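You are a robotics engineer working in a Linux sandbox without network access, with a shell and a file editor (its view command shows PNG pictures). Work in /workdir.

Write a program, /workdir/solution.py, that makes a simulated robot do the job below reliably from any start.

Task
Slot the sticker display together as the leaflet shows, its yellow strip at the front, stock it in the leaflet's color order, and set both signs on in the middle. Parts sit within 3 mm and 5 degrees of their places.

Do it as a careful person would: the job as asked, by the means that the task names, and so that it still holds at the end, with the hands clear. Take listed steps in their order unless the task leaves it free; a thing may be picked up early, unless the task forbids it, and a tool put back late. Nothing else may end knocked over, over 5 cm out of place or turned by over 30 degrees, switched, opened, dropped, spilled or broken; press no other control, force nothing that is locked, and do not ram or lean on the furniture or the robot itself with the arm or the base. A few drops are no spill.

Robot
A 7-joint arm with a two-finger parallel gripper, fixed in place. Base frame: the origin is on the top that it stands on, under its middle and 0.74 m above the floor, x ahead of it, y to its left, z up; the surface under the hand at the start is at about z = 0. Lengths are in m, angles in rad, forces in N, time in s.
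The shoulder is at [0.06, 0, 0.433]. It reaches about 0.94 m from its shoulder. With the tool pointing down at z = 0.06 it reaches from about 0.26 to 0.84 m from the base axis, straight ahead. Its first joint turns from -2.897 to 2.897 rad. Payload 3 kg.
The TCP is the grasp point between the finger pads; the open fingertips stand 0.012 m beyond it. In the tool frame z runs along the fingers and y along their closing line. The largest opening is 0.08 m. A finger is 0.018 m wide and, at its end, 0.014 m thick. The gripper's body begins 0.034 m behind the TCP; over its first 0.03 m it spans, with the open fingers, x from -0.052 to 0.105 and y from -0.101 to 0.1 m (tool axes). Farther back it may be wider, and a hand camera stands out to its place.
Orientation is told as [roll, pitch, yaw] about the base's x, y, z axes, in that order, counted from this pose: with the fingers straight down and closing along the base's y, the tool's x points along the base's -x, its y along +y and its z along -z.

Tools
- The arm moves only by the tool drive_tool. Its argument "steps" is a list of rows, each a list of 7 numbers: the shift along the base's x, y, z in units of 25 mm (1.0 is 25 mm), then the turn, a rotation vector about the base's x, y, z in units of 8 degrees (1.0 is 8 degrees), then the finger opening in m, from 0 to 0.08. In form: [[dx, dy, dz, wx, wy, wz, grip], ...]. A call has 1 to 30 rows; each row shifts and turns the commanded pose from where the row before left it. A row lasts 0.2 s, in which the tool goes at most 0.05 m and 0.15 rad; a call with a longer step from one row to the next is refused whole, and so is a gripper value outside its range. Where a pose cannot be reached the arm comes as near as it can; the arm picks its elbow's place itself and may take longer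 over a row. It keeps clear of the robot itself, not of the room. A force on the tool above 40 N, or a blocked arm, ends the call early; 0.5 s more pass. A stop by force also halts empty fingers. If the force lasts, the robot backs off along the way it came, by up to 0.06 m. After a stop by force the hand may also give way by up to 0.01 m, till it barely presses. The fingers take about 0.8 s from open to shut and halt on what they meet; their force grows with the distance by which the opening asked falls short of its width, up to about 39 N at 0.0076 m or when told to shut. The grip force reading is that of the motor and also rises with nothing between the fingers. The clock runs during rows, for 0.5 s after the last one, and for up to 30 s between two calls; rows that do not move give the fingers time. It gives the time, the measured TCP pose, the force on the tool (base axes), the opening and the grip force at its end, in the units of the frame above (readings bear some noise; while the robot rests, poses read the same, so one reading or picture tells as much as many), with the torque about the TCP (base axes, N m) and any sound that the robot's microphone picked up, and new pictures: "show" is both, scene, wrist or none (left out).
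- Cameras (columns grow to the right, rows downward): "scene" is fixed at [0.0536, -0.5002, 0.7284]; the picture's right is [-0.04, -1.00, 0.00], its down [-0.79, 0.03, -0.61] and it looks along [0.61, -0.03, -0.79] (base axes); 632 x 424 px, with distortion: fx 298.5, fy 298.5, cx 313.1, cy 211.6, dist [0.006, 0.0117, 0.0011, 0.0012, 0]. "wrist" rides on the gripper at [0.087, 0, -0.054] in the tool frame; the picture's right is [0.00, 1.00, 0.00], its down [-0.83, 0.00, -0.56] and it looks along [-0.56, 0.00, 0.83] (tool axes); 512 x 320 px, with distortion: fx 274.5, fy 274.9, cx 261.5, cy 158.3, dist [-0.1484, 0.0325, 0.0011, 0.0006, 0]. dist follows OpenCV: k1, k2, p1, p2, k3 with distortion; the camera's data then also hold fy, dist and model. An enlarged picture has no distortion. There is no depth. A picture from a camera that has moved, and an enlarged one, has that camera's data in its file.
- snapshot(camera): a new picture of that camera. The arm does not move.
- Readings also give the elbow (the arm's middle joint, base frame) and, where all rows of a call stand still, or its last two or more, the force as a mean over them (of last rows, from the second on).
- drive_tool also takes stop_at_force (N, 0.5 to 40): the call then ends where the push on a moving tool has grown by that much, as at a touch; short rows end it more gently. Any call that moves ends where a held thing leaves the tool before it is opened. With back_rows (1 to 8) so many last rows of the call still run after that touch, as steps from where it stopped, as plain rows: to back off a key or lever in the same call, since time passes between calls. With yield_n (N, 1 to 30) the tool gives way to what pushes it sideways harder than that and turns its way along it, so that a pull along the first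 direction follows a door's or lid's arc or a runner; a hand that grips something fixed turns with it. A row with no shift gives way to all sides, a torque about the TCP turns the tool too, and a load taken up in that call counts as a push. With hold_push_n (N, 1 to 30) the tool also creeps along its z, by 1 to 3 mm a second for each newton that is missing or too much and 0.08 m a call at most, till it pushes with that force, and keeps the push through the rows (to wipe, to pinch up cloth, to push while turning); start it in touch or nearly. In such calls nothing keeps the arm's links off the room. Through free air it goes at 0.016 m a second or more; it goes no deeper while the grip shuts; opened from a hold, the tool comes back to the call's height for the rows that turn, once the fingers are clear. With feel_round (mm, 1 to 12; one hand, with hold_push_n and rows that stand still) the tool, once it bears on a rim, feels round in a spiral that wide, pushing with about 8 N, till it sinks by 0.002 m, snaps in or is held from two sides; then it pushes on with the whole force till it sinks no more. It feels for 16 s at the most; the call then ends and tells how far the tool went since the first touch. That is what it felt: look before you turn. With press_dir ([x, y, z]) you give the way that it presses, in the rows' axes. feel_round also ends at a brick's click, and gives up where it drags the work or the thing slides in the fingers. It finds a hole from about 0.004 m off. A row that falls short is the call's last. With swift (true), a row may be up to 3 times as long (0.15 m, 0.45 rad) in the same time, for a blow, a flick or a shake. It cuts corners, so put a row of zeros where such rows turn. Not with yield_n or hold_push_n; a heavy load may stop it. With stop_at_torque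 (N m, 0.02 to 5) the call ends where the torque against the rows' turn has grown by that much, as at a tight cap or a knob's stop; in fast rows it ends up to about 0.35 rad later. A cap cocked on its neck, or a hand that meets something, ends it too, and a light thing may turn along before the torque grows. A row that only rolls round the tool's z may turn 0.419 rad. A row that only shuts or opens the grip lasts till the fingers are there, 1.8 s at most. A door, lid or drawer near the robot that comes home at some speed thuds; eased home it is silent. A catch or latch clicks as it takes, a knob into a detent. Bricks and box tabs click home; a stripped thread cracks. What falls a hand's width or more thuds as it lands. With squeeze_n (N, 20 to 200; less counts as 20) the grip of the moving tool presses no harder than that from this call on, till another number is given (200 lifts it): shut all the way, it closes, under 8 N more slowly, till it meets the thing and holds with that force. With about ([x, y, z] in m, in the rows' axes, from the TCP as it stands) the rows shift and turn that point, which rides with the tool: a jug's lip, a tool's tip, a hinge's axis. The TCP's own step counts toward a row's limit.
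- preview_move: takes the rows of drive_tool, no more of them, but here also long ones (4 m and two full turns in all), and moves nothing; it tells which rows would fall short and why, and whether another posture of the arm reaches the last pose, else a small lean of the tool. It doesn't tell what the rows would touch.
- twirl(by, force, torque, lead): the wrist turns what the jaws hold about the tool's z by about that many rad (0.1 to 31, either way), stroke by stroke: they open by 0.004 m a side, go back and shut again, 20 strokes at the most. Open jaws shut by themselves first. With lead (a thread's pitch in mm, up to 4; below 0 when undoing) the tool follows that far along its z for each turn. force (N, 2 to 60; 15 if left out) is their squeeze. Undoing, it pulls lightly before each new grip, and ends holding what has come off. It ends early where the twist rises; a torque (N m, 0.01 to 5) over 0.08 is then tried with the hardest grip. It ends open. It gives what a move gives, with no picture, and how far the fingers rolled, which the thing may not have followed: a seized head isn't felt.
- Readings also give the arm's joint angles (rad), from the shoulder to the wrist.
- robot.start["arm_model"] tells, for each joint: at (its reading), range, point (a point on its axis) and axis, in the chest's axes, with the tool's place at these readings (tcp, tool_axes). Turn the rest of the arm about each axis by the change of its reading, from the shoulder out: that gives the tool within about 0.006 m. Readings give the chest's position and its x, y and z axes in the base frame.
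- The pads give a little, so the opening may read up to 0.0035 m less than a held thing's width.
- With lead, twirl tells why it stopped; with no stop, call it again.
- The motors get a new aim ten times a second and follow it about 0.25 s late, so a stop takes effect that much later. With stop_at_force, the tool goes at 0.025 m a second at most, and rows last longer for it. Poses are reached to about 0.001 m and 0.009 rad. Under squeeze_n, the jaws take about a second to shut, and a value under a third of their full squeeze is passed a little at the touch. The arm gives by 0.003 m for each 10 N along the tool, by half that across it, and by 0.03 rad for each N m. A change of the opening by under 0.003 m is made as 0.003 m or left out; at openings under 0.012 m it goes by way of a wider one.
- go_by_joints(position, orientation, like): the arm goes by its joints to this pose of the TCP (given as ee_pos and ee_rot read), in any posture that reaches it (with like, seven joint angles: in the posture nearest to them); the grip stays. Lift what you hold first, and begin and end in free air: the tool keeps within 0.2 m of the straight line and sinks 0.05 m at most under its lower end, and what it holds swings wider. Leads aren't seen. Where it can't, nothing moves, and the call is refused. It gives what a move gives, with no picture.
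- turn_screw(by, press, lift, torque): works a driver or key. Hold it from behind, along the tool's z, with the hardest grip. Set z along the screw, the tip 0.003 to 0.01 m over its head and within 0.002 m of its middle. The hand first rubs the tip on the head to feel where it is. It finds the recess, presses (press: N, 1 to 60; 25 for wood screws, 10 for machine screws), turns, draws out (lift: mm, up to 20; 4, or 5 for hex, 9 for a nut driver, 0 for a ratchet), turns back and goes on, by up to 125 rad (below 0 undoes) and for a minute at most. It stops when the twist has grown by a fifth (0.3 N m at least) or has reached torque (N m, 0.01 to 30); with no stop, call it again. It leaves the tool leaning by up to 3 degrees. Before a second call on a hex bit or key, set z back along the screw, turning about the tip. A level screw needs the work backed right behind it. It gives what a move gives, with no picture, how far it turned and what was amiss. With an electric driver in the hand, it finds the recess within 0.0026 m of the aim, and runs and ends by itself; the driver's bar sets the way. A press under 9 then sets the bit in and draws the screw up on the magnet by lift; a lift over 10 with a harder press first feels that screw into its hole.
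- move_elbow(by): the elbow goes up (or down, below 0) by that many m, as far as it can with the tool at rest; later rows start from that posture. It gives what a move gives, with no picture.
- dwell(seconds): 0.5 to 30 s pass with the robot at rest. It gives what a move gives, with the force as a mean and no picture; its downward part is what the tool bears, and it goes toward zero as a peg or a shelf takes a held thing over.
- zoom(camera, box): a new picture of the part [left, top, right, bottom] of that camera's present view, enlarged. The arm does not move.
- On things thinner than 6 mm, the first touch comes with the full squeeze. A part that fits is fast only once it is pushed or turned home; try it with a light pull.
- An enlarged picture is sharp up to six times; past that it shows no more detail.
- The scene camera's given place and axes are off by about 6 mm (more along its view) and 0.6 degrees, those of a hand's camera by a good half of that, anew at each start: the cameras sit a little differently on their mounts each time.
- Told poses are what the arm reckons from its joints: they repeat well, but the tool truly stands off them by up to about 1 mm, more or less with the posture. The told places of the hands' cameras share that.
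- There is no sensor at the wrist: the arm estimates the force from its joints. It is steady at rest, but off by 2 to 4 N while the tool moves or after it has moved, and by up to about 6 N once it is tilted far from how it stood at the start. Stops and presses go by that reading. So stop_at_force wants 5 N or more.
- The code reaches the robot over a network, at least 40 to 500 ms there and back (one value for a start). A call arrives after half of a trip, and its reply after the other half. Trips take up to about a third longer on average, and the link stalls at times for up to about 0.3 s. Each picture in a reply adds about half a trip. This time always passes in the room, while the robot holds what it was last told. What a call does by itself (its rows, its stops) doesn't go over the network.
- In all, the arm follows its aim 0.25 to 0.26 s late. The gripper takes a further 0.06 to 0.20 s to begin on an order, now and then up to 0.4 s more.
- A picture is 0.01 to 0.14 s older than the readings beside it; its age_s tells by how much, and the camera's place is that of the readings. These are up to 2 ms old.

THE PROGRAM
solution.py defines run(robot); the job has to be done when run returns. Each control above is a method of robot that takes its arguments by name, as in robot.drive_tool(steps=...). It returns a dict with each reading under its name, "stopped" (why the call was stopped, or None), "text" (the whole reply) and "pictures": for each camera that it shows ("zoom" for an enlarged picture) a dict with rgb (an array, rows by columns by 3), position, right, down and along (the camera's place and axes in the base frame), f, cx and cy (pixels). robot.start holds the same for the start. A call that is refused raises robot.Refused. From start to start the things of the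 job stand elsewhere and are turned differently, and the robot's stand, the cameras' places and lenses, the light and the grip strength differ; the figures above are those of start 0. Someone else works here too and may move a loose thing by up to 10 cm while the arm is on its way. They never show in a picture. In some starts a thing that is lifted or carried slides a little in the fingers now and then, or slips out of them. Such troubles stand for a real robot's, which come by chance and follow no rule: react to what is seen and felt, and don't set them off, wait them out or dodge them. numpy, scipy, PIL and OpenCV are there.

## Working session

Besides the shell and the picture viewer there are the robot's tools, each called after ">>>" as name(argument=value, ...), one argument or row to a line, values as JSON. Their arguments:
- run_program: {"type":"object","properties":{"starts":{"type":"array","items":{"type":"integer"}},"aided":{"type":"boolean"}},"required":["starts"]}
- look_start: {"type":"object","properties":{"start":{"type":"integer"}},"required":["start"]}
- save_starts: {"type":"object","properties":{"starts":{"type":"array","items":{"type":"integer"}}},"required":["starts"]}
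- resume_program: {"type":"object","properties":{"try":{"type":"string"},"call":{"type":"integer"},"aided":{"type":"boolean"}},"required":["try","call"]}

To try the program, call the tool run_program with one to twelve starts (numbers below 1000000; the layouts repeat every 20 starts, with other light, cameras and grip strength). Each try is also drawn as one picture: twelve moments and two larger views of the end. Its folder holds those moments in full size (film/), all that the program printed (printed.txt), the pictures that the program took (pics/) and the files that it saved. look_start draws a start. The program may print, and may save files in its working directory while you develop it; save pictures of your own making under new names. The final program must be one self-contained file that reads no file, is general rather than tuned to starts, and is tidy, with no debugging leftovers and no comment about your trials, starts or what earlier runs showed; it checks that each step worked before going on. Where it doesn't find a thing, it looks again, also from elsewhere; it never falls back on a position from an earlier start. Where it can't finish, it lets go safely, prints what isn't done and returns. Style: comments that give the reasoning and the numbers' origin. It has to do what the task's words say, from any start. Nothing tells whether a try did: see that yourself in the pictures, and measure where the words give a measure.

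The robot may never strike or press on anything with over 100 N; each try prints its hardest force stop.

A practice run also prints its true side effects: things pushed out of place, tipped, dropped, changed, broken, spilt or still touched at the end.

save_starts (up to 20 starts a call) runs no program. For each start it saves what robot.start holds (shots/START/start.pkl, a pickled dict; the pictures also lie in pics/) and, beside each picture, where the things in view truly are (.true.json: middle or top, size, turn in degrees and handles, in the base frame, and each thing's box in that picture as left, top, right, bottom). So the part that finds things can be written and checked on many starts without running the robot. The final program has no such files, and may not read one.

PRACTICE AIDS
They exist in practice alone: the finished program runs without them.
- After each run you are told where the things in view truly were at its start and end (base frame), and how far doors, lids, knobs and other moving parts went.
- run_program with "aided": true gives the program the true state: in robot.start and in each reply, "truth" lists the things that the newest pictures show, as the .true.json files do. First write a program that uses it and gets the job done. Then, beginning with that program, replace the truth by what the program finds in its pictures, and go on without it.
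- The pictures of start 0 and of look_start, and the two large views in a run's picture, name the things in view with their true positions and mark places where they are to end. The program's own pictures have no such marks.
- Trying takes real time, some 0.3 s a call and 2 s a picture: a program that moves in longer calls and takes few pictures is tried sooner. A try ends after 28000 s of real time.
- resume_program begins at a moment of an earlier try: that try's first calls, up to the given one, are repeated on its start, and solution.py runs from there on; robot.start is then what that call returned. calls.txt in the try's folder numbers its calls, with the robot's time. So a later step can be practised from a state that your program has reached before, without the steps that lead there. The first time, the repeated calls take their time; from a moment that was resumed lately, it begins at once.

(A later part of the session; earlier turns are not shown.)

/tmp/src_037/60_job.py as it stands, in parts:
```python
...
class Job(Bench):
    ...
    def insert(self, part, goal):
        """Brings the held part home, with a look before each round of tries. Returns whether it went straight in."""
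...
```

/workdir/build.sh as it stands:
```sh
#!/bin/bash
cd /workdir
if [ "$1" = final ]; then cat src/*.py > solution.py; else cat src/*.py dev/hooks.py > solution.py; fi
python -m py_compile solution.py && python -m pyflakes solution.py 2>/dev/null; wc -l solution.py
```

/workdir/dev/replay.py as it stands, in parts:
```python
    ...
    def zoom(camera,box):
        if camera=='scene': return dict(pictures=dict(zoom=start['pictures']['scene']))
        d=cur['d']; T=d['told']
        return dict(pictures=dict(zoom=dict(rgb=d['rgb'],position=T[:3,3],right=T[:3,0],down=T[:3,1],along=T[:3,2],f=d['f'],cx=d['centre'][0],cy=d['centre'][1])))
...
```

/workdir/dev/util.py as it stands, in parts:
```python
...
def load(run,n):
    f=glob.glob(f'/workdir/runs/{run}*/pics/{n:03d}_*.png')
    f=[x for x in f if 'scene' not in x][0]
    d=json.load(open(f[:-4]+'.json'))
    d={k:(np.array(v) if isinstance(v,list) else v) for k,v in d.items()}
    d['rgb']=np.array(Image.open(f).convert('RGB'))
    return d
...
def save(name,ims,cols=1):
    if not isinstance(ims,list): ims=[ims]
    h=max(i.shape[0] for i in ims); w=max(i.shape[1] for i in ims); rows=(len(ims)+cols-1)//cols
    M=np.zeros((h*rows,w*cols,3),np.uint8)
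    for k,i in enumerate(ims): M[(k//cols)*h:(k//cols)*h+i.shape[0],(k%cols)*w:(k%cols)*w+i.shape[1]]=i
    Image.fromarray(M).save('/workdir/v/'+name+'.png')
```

```bash
cd /workdir && cat src/50_bench.py
```

```text
# ----------------------------------------------------------------------------
# The bench: what is known to be where, and moving and looking without touching it
# ----------------------------------------------------------------------------

WHOLE = (0, 0, 512, 320)          # the hand camera's whole picture,
PAST_FINGERS = (64, 0, 448, 240)  # and the part that the fingers leave free
CLOSE_UP = (128, 40, 384, 200)
# A find's merit is its colours' agreement plus the share of its edges found, so 2 at best.
SURE, GOOD, LIKELY, POOR = 1.3, 1.1, 0.9, 0.65
# The median colours of the mat, the base and the leaflet, in the palette's terms.
USUAL = {"mat": (63, 80, 103), "wood": (170, 134, 90), "white": (147, 147, 140)}


def within(centre, radius, floor):
    """That floor, cut down to a disc."""
    return lambda points: np.where(np.linalg.norm((points - centre)[..., :2], axis=-1) < radius, floor(points), np.nan)


def among(spots, height):
    """A floor of this height, as far as these spots reach."""
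    sides = ConvexHull(spots[:, :2]).equations
    return lambda points: np.where((points[..., :2] @ sides[:, :2].T + sides[:, 2] < 0).all(-1), height, np.nan)


class BareMat:
    """A map of where the mat has been seen bare. The signs' stands are known by this alone."""
    CELL = 0.005

    def __init__(self, mat):
        self.mat = mat
        self.corner = mat.shape.corners[0, :2] + self.CELL / 2
        self.votes = np.zeros(np.round(mat.shape.size[:2] / self.CELL).astype(int))

    def points(self, cells):
        return apply(self.mat.pose, np.c_[self.corner + self.CELL * cells, np.zeros(len(cells))])

    def cells(self, points):
        cells = np.round((apply(inverse(self.mat.pose), points)[..., :2] - self.corner) / self.CELL).astype(int)
        return tuple(np.moveaxis(np.clip(cells, 0, np.array(self.votes.shape) - 1), -1, 0))

    def add(self, view, things):
        cells = np.argwhere(np.isfinite(self.votes))
        pixels = view.project(self.points(cells))
        shown = view.shows(pixels, 2)
        x, y = pixels[shown].astype(int).T
        hidden = np.any([np.isfinite(view.shadow(thing)[y // 2, x // 2]) for thing in things + [view.hand]], axis=0)
        self.votes[tuple(cells[shown].T)] += (2 * view.likeness("mat")[y, x] - 1) * ~hidden

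    def free_poses(self, shape, resting, things, appeal):
        """For every 30 degrees, the four best poses of the shape, so turned, on bare mat. Each comes with its
        merit: its room (m) plus the appeal of its spot."""
        free = self.votes > 0
        free[[0, -1]] = free[:, [0, -1]] = False
        for thing in things:
            free[self.cells(apply(thing.pose, thing.shape.skin))] = False
        distance = distance_transform_edt(free) * self.CELL
        spots = self.points(2 * np.argwhere(free[::2, ::2]))
        body = np.r_[shape.corners, shape.corners[0] + shape.size * scatter(30, 3)]
        poses = []
        for yaw in range(0, 360, 30):
            turned = turn(EZ, yaw * DEG) @ stance(shape, resting)
            room = distance[self.cells(spots[:, None] + apply(turned, body))].min(1)
            merit = np.where(room > 0.009, np.minimum(room, 0.04) + appeal(spots), -np.inf)
            for _ in range(4):
                if np.isfinite(merit.max(initial=-np.inf)):
                    spot = spots[merit.argmax()]
                    poses.append((frame(spot) @ turned, merit.max()))
                    merit[np.linalg.norm(spots - spot, axis=1) < 0.08] = -np.inf
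        return poses


class Obstacles:
    """The skins of some things, as one cloud of points."""
    FAR = 0.02

    def __init__(self, things):
        skins = [apply(thing.pose, thing.shape.skin) for thing in things]
        self.things, self.points = things, np.concatenate(skins)
        self.owners = np.repeat(np.arange(len(things)), [len(skin) for skin in skins])

    def distances(self, pose, blocks):
        """How far each thing is from these blocks, given in this frame. FAR stands for more."""
        points = apply(inverse(pose), self.points)
        near = ((points > blocks[:, 0].min(0) - self.FAR) & (points < blocks[:, 1].max(0) + self.FAR)).all(1)
        distances = np.full(len(self.things), self.FAR)
        np.minimum.at(distances, self.owners[near], distances_to_blocks(points[near], blocks))
        return distances

    def from_hand(self, tool, gap):
        """How far each thing is from the hand and the wrist. The arm itself keeps its wrist off the first thing,
        which is its pedestal."""
        distances = self.distances(tool, hand_blocks(gap))
        gaps = distances_to_wrist(self.points, tool)
        near = (gaps < self.FAR) & (self.owners > 0)
        np.minimum.at(distances, self.owners[near], gaps[near])
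        return distances


class Bench:
    def __init__(self, robot):
        self.robot, self.arm = robot, Arm(robot)
        self.camera = Camera()
        self.mount = inverse(self.arm.pose) @ View(robot.start["pictures"]["wrist"], self.camera).told
        self.sightings = []       # pairs of the tool's and the camera's told poses
        self.base, self.leaflet = Thing("base", base_shape()), Thing("leaflet", leaflet_shape())
        self.mat, self.table = Thing("mat", mat_shape()), Thing("table", table_shape())
        self.pedestal = Thing("pedestal", pedestal_shape(), np.eye(4))
        self.parts, self.holders = [], []
        self.level = MAT_HEIGHT * MM      # the mat's top
        self.bare = BareMat(self.mat)
        self.held, self.held_by, self.held_gap, self.taken_from = None, None, 0.0, None
        self.grasp = None         # the tool's pose in the held part's frame
        self.mishaps = []         # tool poses at which a step went wrong
        self.unseen = 0.305       # how high a thing may be that stands unseen: at first, a leaning A3 sheet

    def things(self, *but):
        return [t for t in [self.pedestal, self.base, self.leaflet] + self.holders + self.parts
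                if t.pose is not None and t not in but]

    def backdrop(self, *but):
        return self.things(*but) + [self.table] * (self.table.pose is not None)

    @property
    def ceiling(self):
        """The hand travels above all that is loose."""
        return max([self.unseen] + [part.top + 0.02 for part in self.parts
                                    if not (part.pose is None or part.placed or part is self.held)])

    @property
    def facing(self):
        """The heading of the display's x, in degrees; a look from its front goes 90 more."""
        return heading(self.base.pose[:3, 0]) / DEG

    def on_mat(self, points, margin=0.0):
        return (abs(apply(inverse(self.mat.pose), points)[..., :2]) < self.mat.shape.size[:2] / 2 + margin).all(-1)

    # ---- clearances

    def headroom(self, tool, gap):
        """How far the hand is above the mat or the table. All but the fingers are known less well, by 4 mm."""
        corners = apply(tool, [corners_of(*block) for block in hand_blocks(gap)])
        floor = 0.0 if self.mat.pose is None else self.level - MAT_HEIGHT * MM * ~self.on_mat(corners, 0.01)
        return ((corners[..., 2] - floor).min(1) - 0.004 * (np.arange(len(corners)) >= 8)).min()

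    def is_free(self, tool, obstacles):
        """Whether the hand and its load have 15 mm all round at this pose."""
        rooms = obstacles.from_hand(tool, max(self.arm.gap, self.arm.grip))
        if self.held:
            rooms = np.r_[rooms, obstacles.distances(tool @ inverse(self.grasp), self.held.shape.bounds)]
        return rooms.min() > 0.015

    def underside(self, tool):
        """The height of the lowest point of the hand or its load."""
        heights = lowest(tool, hand_blocks(OPEN))
        if self.held:
            heights = np.r_[heights, lowest(tool @ inverse(self.grasp), self.held.shape.bounds)]
        return heights.min()

    def aloft(self, tool, extra=0.0):
        """This pose, raised if need be till the hand and its load are above the ceiling."""
        for _ in range(2):
            tool = self.arm.chain.eased(shift(z=max(0, self.ceiling + extra - self.underside(tool))) @ tool)
        return tool

    def column(self, tool, height):
        """Poses on the way straight up. Any lean sets in so slowly that the ends of a load stay off the floor."""
        return [self.arm.chain.eased(shift(z=z) @ tool, (z - 0.01) / 0.1)
                for z in np.linspace(0, height, 2 + int(height / 0.02))[1:]]

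    # ---- moving

    def lowered(self, poses, obstacles, first, last):
        """A way across that has been let down as far as there is room, so that a load that slips has no far fall.
        It rises and falls only once, and keeps above the first and the last height at its ends."""
        heights = []
        for tool in poses:
            drop, most = 0.0, self.underside(tool) - self.level - 0.028     # the signs' stands are 20 mm high
            while drop < most and self.is_free(shift(z=-min(drop + 0.012, most)) @ tool, obstacles):
                drop = min(drop + 0.012, most)
            heights.append(tool[2, 3] - drop)
        heights = maximum_filter1d([first, *heights, last], 3)[1:-1]
        heights = np.minimum(np.maximum.accumulate(heights), np.maximum.accumulate(heights[::-1])[::-1])
        return [self.arm.chain.eased(shift(z=z - tool[2, 3]) @ tool) for z, tool in zip(heights, poses)]

    def route(self, goal):
        """A path through free air: up, across and down. None if there is none."""
        arm, obstacles = self.arm, Obstacles(self.things(self.held))
        for extra, detour in itertools.product((0, 0.04, 0.09, 0.2), (False, True)):
            up, over = self.aloft(arm.pose, extra), self.aloft(goal, extra)
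            across = arm.chain.swing(up, over, 0.02)
            if detour:      # by way of an easy pose: upright, at middle reach
                middle = across[len(across) // 2]
                via = tool_pose(0.55 * unit(middle[:3, 3] * [1, 1, 0]) + middle[2, 3] * EZ, yaw=yaw_of(middle))
                across = arm.chain.swing(up, via, 0.02) + arm.chain.swing(via, over, 0.02)
            across = [self.aloft(T) for T in across]
            if not all(self.is_free(T, obstacles) for T in across if min(apart(T, up)[0], apart(T, over)[0]) > 0.03):
                continue
            ways = [[up] + across]
            if self.held and all(part.pose is not None for part in self.parts):
                ways.insert(0, self.lowered(ways[0], obstacles, arm.pose[2, 3], goal[2, 3]))
            for way in ways:
                if arm.chain.solve(way + [goal], 0.03)[1].all():
                    rise = self.column(arm.pose, (way[0] - arm.pose)[2, 3])
                    fall = self.column(goal, (way[-1] - goal)[2, 3])
                    return rise + way[1:] + fall[::-1] + [goal]
        return None

    def move(self, path, **options):
        """Follows a path that should be free."""
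        stopped = self.arm.follow(path, **options)
        self.check_hold()
        distance, angle = apart(self.arm.pose, path[-1])
        if distance > 0.004 or angle > 0.04:
            raise Trouble(f"the arm fell {distance / MM:.0f} mm and {angle / DEG:.0f} degrees short ({stopped})")

    def travel(self, goal):
        path = self.route(goal)
        if path is None:
            raise Trouble("there is no free way to where the hand should go")
        self.move(path, pace=0.03 if self.held else 0.045)

    def unwind(self):
        """Row by row, the arm's first and third joints can wind up against each other till one meets its stop.
        High over the middle of its reach there is room to undo that."""
        if abs(self.arm.reading["joint angles"][2]) > 0.9 and not self.held:
            self.arm.follow(self.route(tool_pose((0.55, 0, 0.45))) or [self.arm.pose])
            if self.arm.pose[2, 3] > 0.44:
                self.arm.unwind()

    def check_hold(self):
        if self.held:
            self.held.pose = self.arm.pose @ inverse(self.grasp)
            if self.arm.gap < 0.5 * self.held_gap:
                self.lose(self.held)
                raise Trouble("it slipped out of the fingers")

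    def lose(self, part):
        part.last_seen, part.pose, part.placed = part.middle * [1, 1, 0] + 0.03 * EZ, None, False
        part.may_lie = True
        if part is self.held:
            self.held = None

    # ---- looking

    def snap(self, box=WHOLE):
        picture = self.robot.zoom(camera="wrist", box=list(box))["pictures"]["zoom"]
        view = View(picture, self.camera, Thing("hand", fingers_shape(round(self.arm.gap / MM * 2) / 2)))
        self.sightings.append((self.arm.told, view.told))
        # The hand settles by up to 0.5 mm after a move's last reading; the camera's place is newer.
        view.hand.pose = self.arm.pose = view.told @ inverse(self.mount)
        self.check_hold()
        return view

    def look_at(self, point, azimuth, elevation, distance, box=PAST_FINGERS):
        """A view of a point, from as near the given direction (degrees) as the arm can manage; or None."""
        # The box's middle lies this far off the optical axis (row 158, 275 px a radian).
        dip = ((box[1] + box[3]) / 2 - 158) / 275
        options = sorted(itertools.product(range(-150, 181, 30), (elevation, 56, 75, 88), (0, 0.08)),
                         key=lambda o: abs(o[0]) + 2 * abs(o[1] - elevation) + 300 * o[2])
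        tools = []
        for swerve, steep, farther in options:
            eye = frame(point) @ turn(EZ, (azimuth + swerve + 90) * DEG) @ turn(EX, (90 + steep) * DEG)
            tools.append(eye @ shift(z=-distance - farther) @ turn(EX, dip) @ inverse(self.mount))
        self.unwind()
        obstacles = Obstacles(self.things(self.held))
        for tool, reached in zip(tools, self.arm.chain.solve(tools, 0.15)[1]):
            fit_for_it = reached and np.allclose(tool, self.aloft(tool))
            if fit_for_it and all(self.is_free(T, obstacles) for T in [tool] + self.column(tool, 0.2)):
                if path := self.route(tool):
                    self.arm.follow(path)
                    return self.snap(box)
        return None

    def find_base(self):
        """Looks where the scene camera sees the mat, then all over the arm's reach."""
        scene = View(self.robot.zoom(camera="scene", box=[0, 0, 632, 424])["pictures"]["zoom"], Camera())
        blue = scene.on_level(np.argwhere(scene.bluest())[:, ::-1], 0.0)
        blue = blue[(abs(np.linalg.norm(blue, axis=1) - 0.6) < 0.35) & (blue[:, 0] > 0.15)]
        spots = [np.median(blue, axis=0)] if len(blue) > 200 else []
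        spots += [apply(turn(EZ, angle * DEG), 0.55 * EX) for angle in (0, -30, 30, -60, 60)]
        for spot in spots:
            view = self.look_at(spot, heading(spot) / DEG, 75, 0.5, WHOLE)
            if view and view.bluest().mean() > 0.05:
                self.camera.gain = np.median(view.rgb[view.bluest()], axis=0) / USUAL["mat"]
                # The table and the floor are wooden, too, so the search keeps to the mat.
                floor = among(view.on_level(np.argwhere(view.bluest())[:, ::-1], 0.0), 0.008)
                merit, pose = search(self.base, [view], [], [stance(self.base.shape, UPRIGHT)], floor, 0.008)
                if merit > SURE:
                    self.base.pose = levelled(pose, pose[2, 3])
                    return view
        raise Trouble("the base was not found")

    def balance(self, views):
        """The three large things serve as a colour chart, but for channels that the camera cuts off."""
        chart = (self.mat, self.base, self.leaflet)
        shown = np.array([np.median(np.concatenate([
            view.rgb[::2, ::2][np.isfinite(view.shadow(thing)) & (view.likeness(thing.shape.colour)[::2, ::2] > 0.5)]
            for view in views]), axis=0) for thing in chart])
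        self.camera.gain = np.average(shown / [USUAL[thing.shape.colour] for thing in chart], 0, shown < 245)

    def calibrate(self, views):
        """The base stands still, so views of it from several sides tell how the camera sits on the hand."""
        # The camera's told place is the tool's, plus the mount, which turns with the hand,
        # plus up to 1 mm that doesn't. The last three equations keep that part small.
        tools, eyes = np.transpose(self.sightings, (1, 0, 2, 3))
        system = np.c_[np.concatenate(tools[:, :3, :3]), np.tile(np.eye(3), (len(tools), 1))]
        system, sums = np.r_[system, 0.3 * np.eye(6)[3:]], np.r_[(eyes - tools)[:, :3, 3].ravel(), 0, 0, 0]
        mount, self.arm.offset = np.linalg.lstsq(system, sums, None)[0].reshape(2, 3)
        self.mount = frame(mount, Rotation.from_matrix((inverse(tools) @ eyes)[:, :3, :3]).mean().as_matrix())
        for view in views:
            view.hand.pose = view.told @ inverse(self.mount)
        loose = [0.004] * 3 + [0.007] * 3       # twice what the robot's maker gives
        others, spread = self.things(self.base), [0.01, 0.01, 0.01, 0, 0, 0.03]
        fit([self.base], views, others, self.base.pose, spread, (12, 9, 6, 4, 3), loose)
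        share, _ = fit([self.base], views, others, self.base.pose, spread, (14, 9, 5, 3, 2, 2), loose, fingers=True)
        if share < 0.6:
            raise Trouble("the views of the base do not agree")
        self.level = self.base.pose[2, 3] - BASE_HEIGHT * MM

    def around(self, x, y, z=0.0):
        return apply(self.base.pose, (x, y, z))

    def sweep(self, turned=0):
        """Views that take in the mat and a margin round it: from the front, and toward both ends."""
        views = []
        for x, azimuth, elevation in ((-0.2, 60, 78), (-0.12, 90, 65), (0.16, 90, 72), (0.27, 0, 62), (0.3, 130, 80)):
            views.append(self.look_at(self.around(x, 0.03), self.facing + azimuth + turned, elevation, 0.44))
        return [view for view in views if view]

    def survey(self):
        views = [self.find_base()] + self.sweep()
        self.calibrate(views)
        for azimuth in (90, 0, 180, 270):
            views += filter(None, [self.look_at(self.around(0, 0.1), self.facing + azimuth, 56, 0.5, WHOLE)])
            for thing, leaning, lean, slack in ((self.mat, 0, 0, 0.003), (self.leaflet, -30, 0.05, 0.007)):
                if thing.pose is None:
                    floor = within(self.base.middle, 0.6, lambda points: self.level - slack / 2)
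                    resting = stance(thing.shape, turn(EX, leaning * DEG))
                    merit, pose = search(thing, views, self.things(), [resting], floor, slack, lean)
                    thing.pose = pose if merit > LIKELY else None
            if self.mat.pose is not None and self.leaflet.pose is not None:
                break
        else:
            raise Trouble("the mat or the leaflet was not found")
        self.balance(views)
        self.unseen = 0.135       # the tallest part stands 0.111 m high
        close = [self.look_at(self.base.middle, self.facing + azimuth, elevation, 0.28, WHOLE)
                 for azimuth, elevation in ((90, 50), (0, 80), (-90, 70))]
        views += filter(None, close)
        self.calibrate(views)
        self.mat.pose = self.table.pose = levelled(self.mat.pose, self.level)
        return views

    def read_leaflet(self):
        """The colours in the leaflet's view from above: rows from the front, columns from the left."""
        # Eight spots in each of the nine boxes' tops, as the leaflet draws them.
        spots = itertools.product(np.diff(RAIL_Y) / 2 + RAIL_Y[:3], (-1, 0, 1), (-12, -4, 4, 12), (-2, 2))
        cells = PLAN_MIDDLE + PLAN_SCALE * np.array([(n * BOX_PITCH + dx, 0, y + dy) for y, n, dx, dy in spots])
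        middle, azimuth = apply(self.leaflet.pose, PLAN_MIDDLE * MM), heading(self.leaflet.pose[:3, 1]) / DEG
        votes = np.zeros((9, 9))
        for swerve, elevation in ((0, 65), (-40, 75), (40, 56), (0, 85)):
            view = self.look_at(middle, azimuth + swerve, elevation, 0.33, (160, 60, 352, 180))
            if view:
                sheet = Thing("leaflet", self.leaflet.shape, self.leaflet.pose)
                fit([sheet], [view], self.things(self.leaflet), sheet.pose, [0.003] * 3 + [0.005] * 3, (8, 5, 3, 2))
                points = apply(sheet.pose, cells * MM)
                pixels = view.project(points)
                seen = view.shows(pixels, 1)
                for thing in self.things(self.leaflet):
                    seen &= np.isinf(thing.hit(view.pose[:3, 3], view.rays(pixels)))
                x, y = np.round(pixels * seen[:, None]).astype(int).T
                votes += np.transpose([(view.likeness(c)[y, x] * seen).reshape(9, -1).mean(1) for c in BOX_COLOURS])
                cell, colour = linear_sum_assignment(-votes)
                # One cell may be hidden: it takes the colour that is left.
                if (votes[cell, colour] > 0.4).sum() >= 8:
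                    return np.array(BOX_COLOURS)[colour].reshape(3, 3)
        raise Trouble("the leaflet's colour order could not be read")

    def floor(self, points):
        """The height of what a loose part rests on here: the table, the mat or the base. The leaflet's
        drawings are in the parts' colours, so what seems to be in it or behind it doesn't count."""
        x, y, _ = np.moveaxis(apply(inverse(self.leaflet.pose), points * [1, 1, 0]), -1, 0)
        on_base = (abs(apply(inverse(self.base.pose), points)[..., :2]) < self.base.shape.size[:2] / 2).all(-1)
        height = self.level + MM * (BASE_HEIGHT * on_base - MAT_HEIGHT * ~self.on_mat(points))
        return np.where(self.on_mat(points, 0.2) & ((abs(x) > 0.21) | (y < 0)), height, np.nan)

    def tell_from_twin(self, part, views):
        """Turns a pose into its twin if the views say so. Returns whether they leave no doubt."""
        if part.twin is None or not part.may_lie:
            return True
        poses, others = np.array([part.pose, part.pose @ part.twin]), self.backdrop(part)
        if part.holes:      # proof is a quarter of their rims
            trials = [Thing("holes", part.holes, pose) for pose in poses]
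            rims = [np.concatenate([edge_offsets(view, holes, others, 3)[2] for view in views]) for holes in trials]
            proofs = np.array([((abs(rim) < 2).sum() + 3) / (len(rim) + 10) for rim in rims]) / 0.25
        else:               # proof is half a box's white ring, or both of a rail's notches
            proofs = sum(Evidence(view, part.shape, others).weigh(poses, 600)[0] for view in views) / (270 * MM ** 2)
        if np.ptp(proofs) > 1:
            part.pose = poses[proofs.argmax()]
        return np.ptp(proofs) > 1

    def haunt(self, part):
        """The floor on which a part is sought: all of it, or that round where it was last seen."""
        return self.floor if part.last_seen is None else within(part.last_seen, 0.25, self.floor)

    def settle(self, part, pose, views):
        """Takes a find in one of the part's stances as its pose."""
        part.pose, part.last_seen = pose, None
        if not (part.carrier and part.upright):     # a stand may raise a sign; else the floor pins the depth
            part.pose = shift(z=self.floor(part.middle) - part.bottom) @ pose
            fit([part], views, self.backdrop(part), frame(part.middle), [0.004, 0.004, 0, 0, 0, 0.03], (5, 3, 2, 2))

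    def seek(self, part, views, least=LIKELY, stances=None):
        """Searches these views for a loose part, and keeps its pose if the find has that much merit."""
        others = self.backdrop(part)
        merit, pose = search(part, views, others, stances or part.stances, self.haunt(part))
        if merit > least and part.double and part.double.pose is None:
            own, alien = (agreement(Thing(p.name, p.shape, pose), views, others)[0] for p in (part, part.double))
            if own < alien + 0.2:       # the true one fits its own colour better by twice that
                return False
        if merit > least:
            self.settle(part, pose, views)
            # From afar, the small sign covers too few pixels to be sure of.
            sure = merit > SURE and part.shape.size[0] > 0.04
            part.in_doubt = not (self.tell_from_twin(part, views) and part.upright and sure)
        return merit > least

    def stray_colour(self, part, views):
        """The spots at which these views show the part's colour though no known thing accounts for it."""
        spots = [np.zeros((0, 3))]
        for view in views:
            patch = (Evidence(view, part.shape, self.backdrop()).votes[0] > 0.5).astype(np.uint8)
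            pixels = 2 * np.argwhere(cv2.erode(patch, np.ones((5, 5), np.uint8))[::2, ::2])[:, ::-1]
            spots.append(view.on_level(pixels, self.level + 0.02))
        spots = np.concatenate(spots)
        return spots[np.isfinite(self.haunt(part)(spots))]

    def study(self, part, spot):
        """Looks closely, from three sides, at a part that may lie anyhow near this spot, or lean on something.
        Returns whether it was made out."""
        looks = [self.look_at(spot, heading(spot) / DEG + swerve, 60, 0.28, CLOSE_UP) for swerve in (0, 120, -120)]
        return self.judge(part, spot, [view for view in looks if view])

    def judge(self, part, spot, views):
        """Plain resting is the likeliest, so any other pose has to fit the views clearly better."""
        others, floor = self.backdrop(part), within(spot, 0.1, self.floor)

        def rated(pose):
            return (0, None) if pose is None else (merit_by_view(part, pose, views, others), pose)

        resting, pose = rated(search(part, views, others, part.stances, floor)[1])
        finds = [(GOOD, None)]
        if part.pose is not None and views:
            refine(part, views, others, frame(part.shape.middle), [0.002] * 3 + [0.02] * 3, [0.005] * 3 + [0.1] * 3)
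            finds.append(rated(part.pose))
        if max(resting, finds[-1][0]) < 1.65:
            propped = search(part, views, others, part.stances, lambda at: floor(at) + 0.03, 0.035, tumbled=True)
            finds.append(rated(propped[1]))
        merit, part.pose = max(finds, key=lambda find: find[0])
        if resting > max(merit - 0.1, GOOD):
            self.settle(part, pose, views)
        if part.pose is not None:
            self.tell_from_twin(part, views)
        part.in_doubt, part.last_seen = False, part.last_seen if part.pose is None else None
        return part.pose is not None

    def find_parts(self, views):
        """Sure finds come first, and large parts before small ones, lest one take the place of a look-alike."""
        parts = sorted(self.parts, key=lambda part: -len(part.shape.specks) * part.shape.speck_area)
        for turned in (0, 60):
            views = views if not turned else self.sweep(turned)
            for sure, part in itertools.product((True, False), parts):
                if part.pose is None:
                    self.seek(part, views, *((SURE, part.stances[:1]) if sure else ()))
            for view in views:
                self.bare.add(view, self.things())
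            if all(part.pose is not None for part in parts):
                break
        for part in parts:
            if part.holder and part.pose is not None:
                part.holder.pose = levelled(part.pose, self.level)
                self.holders.append(part.holder)
```

```bash
cd /workdir && python3 - <<'E'
import glob,json,cv2,sys,numpy as np
sys.path.insert(0,'dev'); from util import save
d='runs/037_start170'
fs=sorted(glob.glob(d+'/pics/*zoom.png'))
calls=[l.split() for l in open(d+'/calls.txt') if 'zoom' in l]
print(len(fs),len(calls))
sel=[(c,f) for c,f in zip(calls,fs) if 352<=int(c[0])<=383]
ims=[]
for c,f in sel:
    im=cv2.resize(cv2.imread(f),(400,250))[::-1,::-1,::-1].copy(); cv2.putText(im,c[0]+' '+c[1],(4,14),0,0.5,(255,0,255),1); ims.append(im)
    j=json.load(open(f[:-3]+'json')); print(c[0],np.round(j['position'],3),np.round(j['along'],2))
ims.append(cv2.resize(cv2.imread(d+'/film/10_923s.png'),(400,250))[:,:,::-1].copy())
save('a',ims,3)
E
```

```text
142 142
355 [ 0.459 -0.225  0.227] [ 0.4   0.4  -0.83]
357 [0.794 0.019 0.179] [ 0.64 -0.4  -0.65]
359 [0.793 0.019 0.118] [ 0.65 -0.4  -0.65]
363 [0.792 0.017 0.118] [ 0.65 -0.39 -0.65]
366 [ 0.64  -0.153  0.243] [-0.54  0.53 -0.65]
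373 [ 0.64  -0.149  0.224] [-0.54  0.53 -0.65]
378 [ 0.584 -0.226  0.322] [-0.06  0.67 -0.74]
380 [0.768 0.034 0.178] [ 0.73  0.22 -0.65]
382 [0.768 0.033 0.118] [ 0.73  0.22 -0.65]
```

View /workdir/v/a.png

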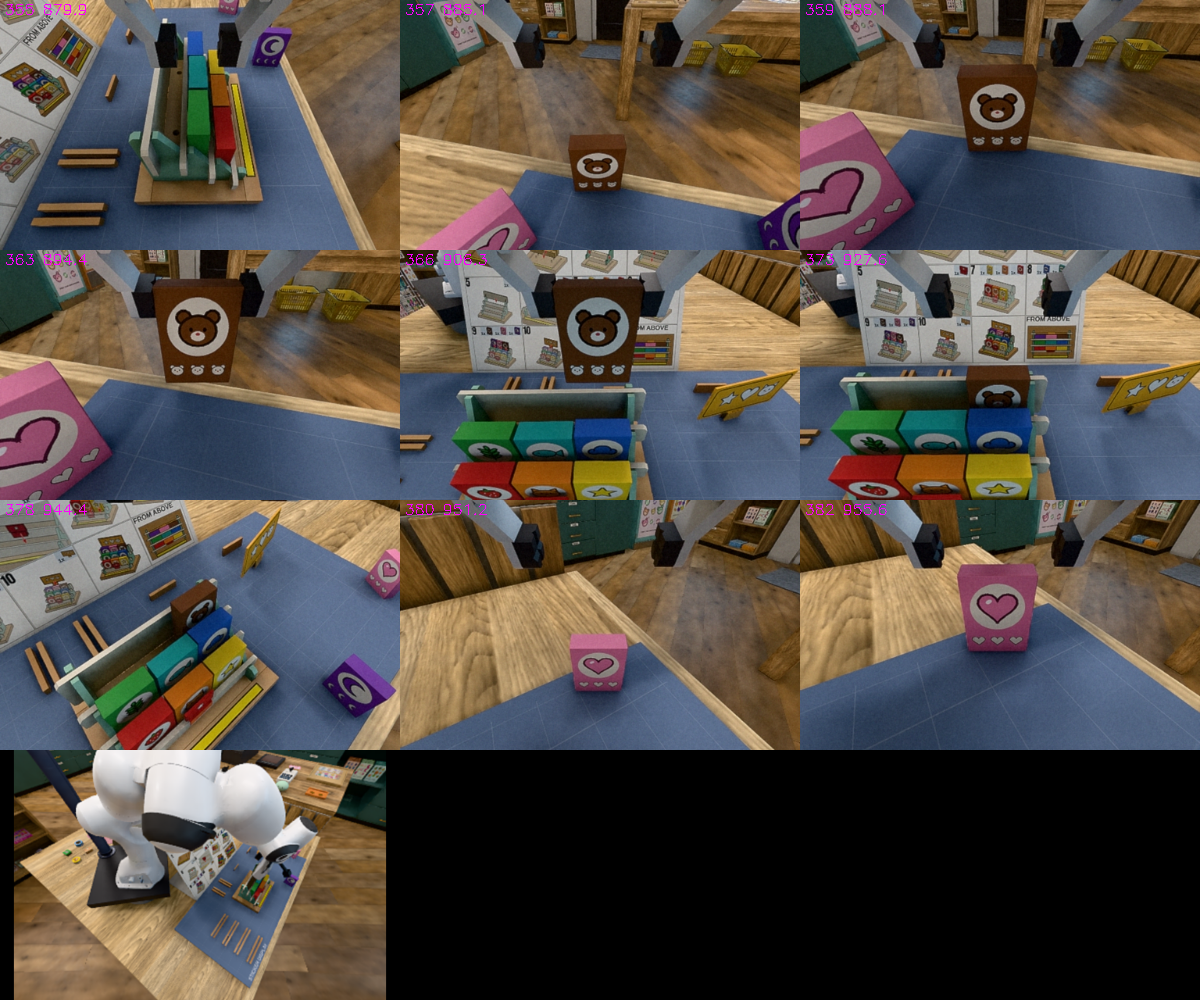

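```bash
cd /workdir && ./build.sh && cat dev/sum.sh
```

```text
2601 solution.py
#!/bin/bash
# sum.sh PREFIX : one line per run, with the noteworthy events
for d in runs/$1*; do echo "$(basename $d): $(grep -c 'LOST' $d/log.txt) lost, $(grep -c 'BAD' $d/log.txt) bad, $(grep -c 'LEANT' $d/log.txt) leant, $(grep -c parked $d/log.txt) parked, $(grep -c STUDIED $d/log.txt) studied |" $(grep 'TROUBLE\|LOST\|STOP\|Error' $d/log.txt | sed 's/^\[ *\([0-9]*\) *[0-9]*s\] */\1 /; s/TROUBLE in [a-z_]* : //' | cut -c1-45 | head -${2:-8} | tr '\n' ';'); done
```

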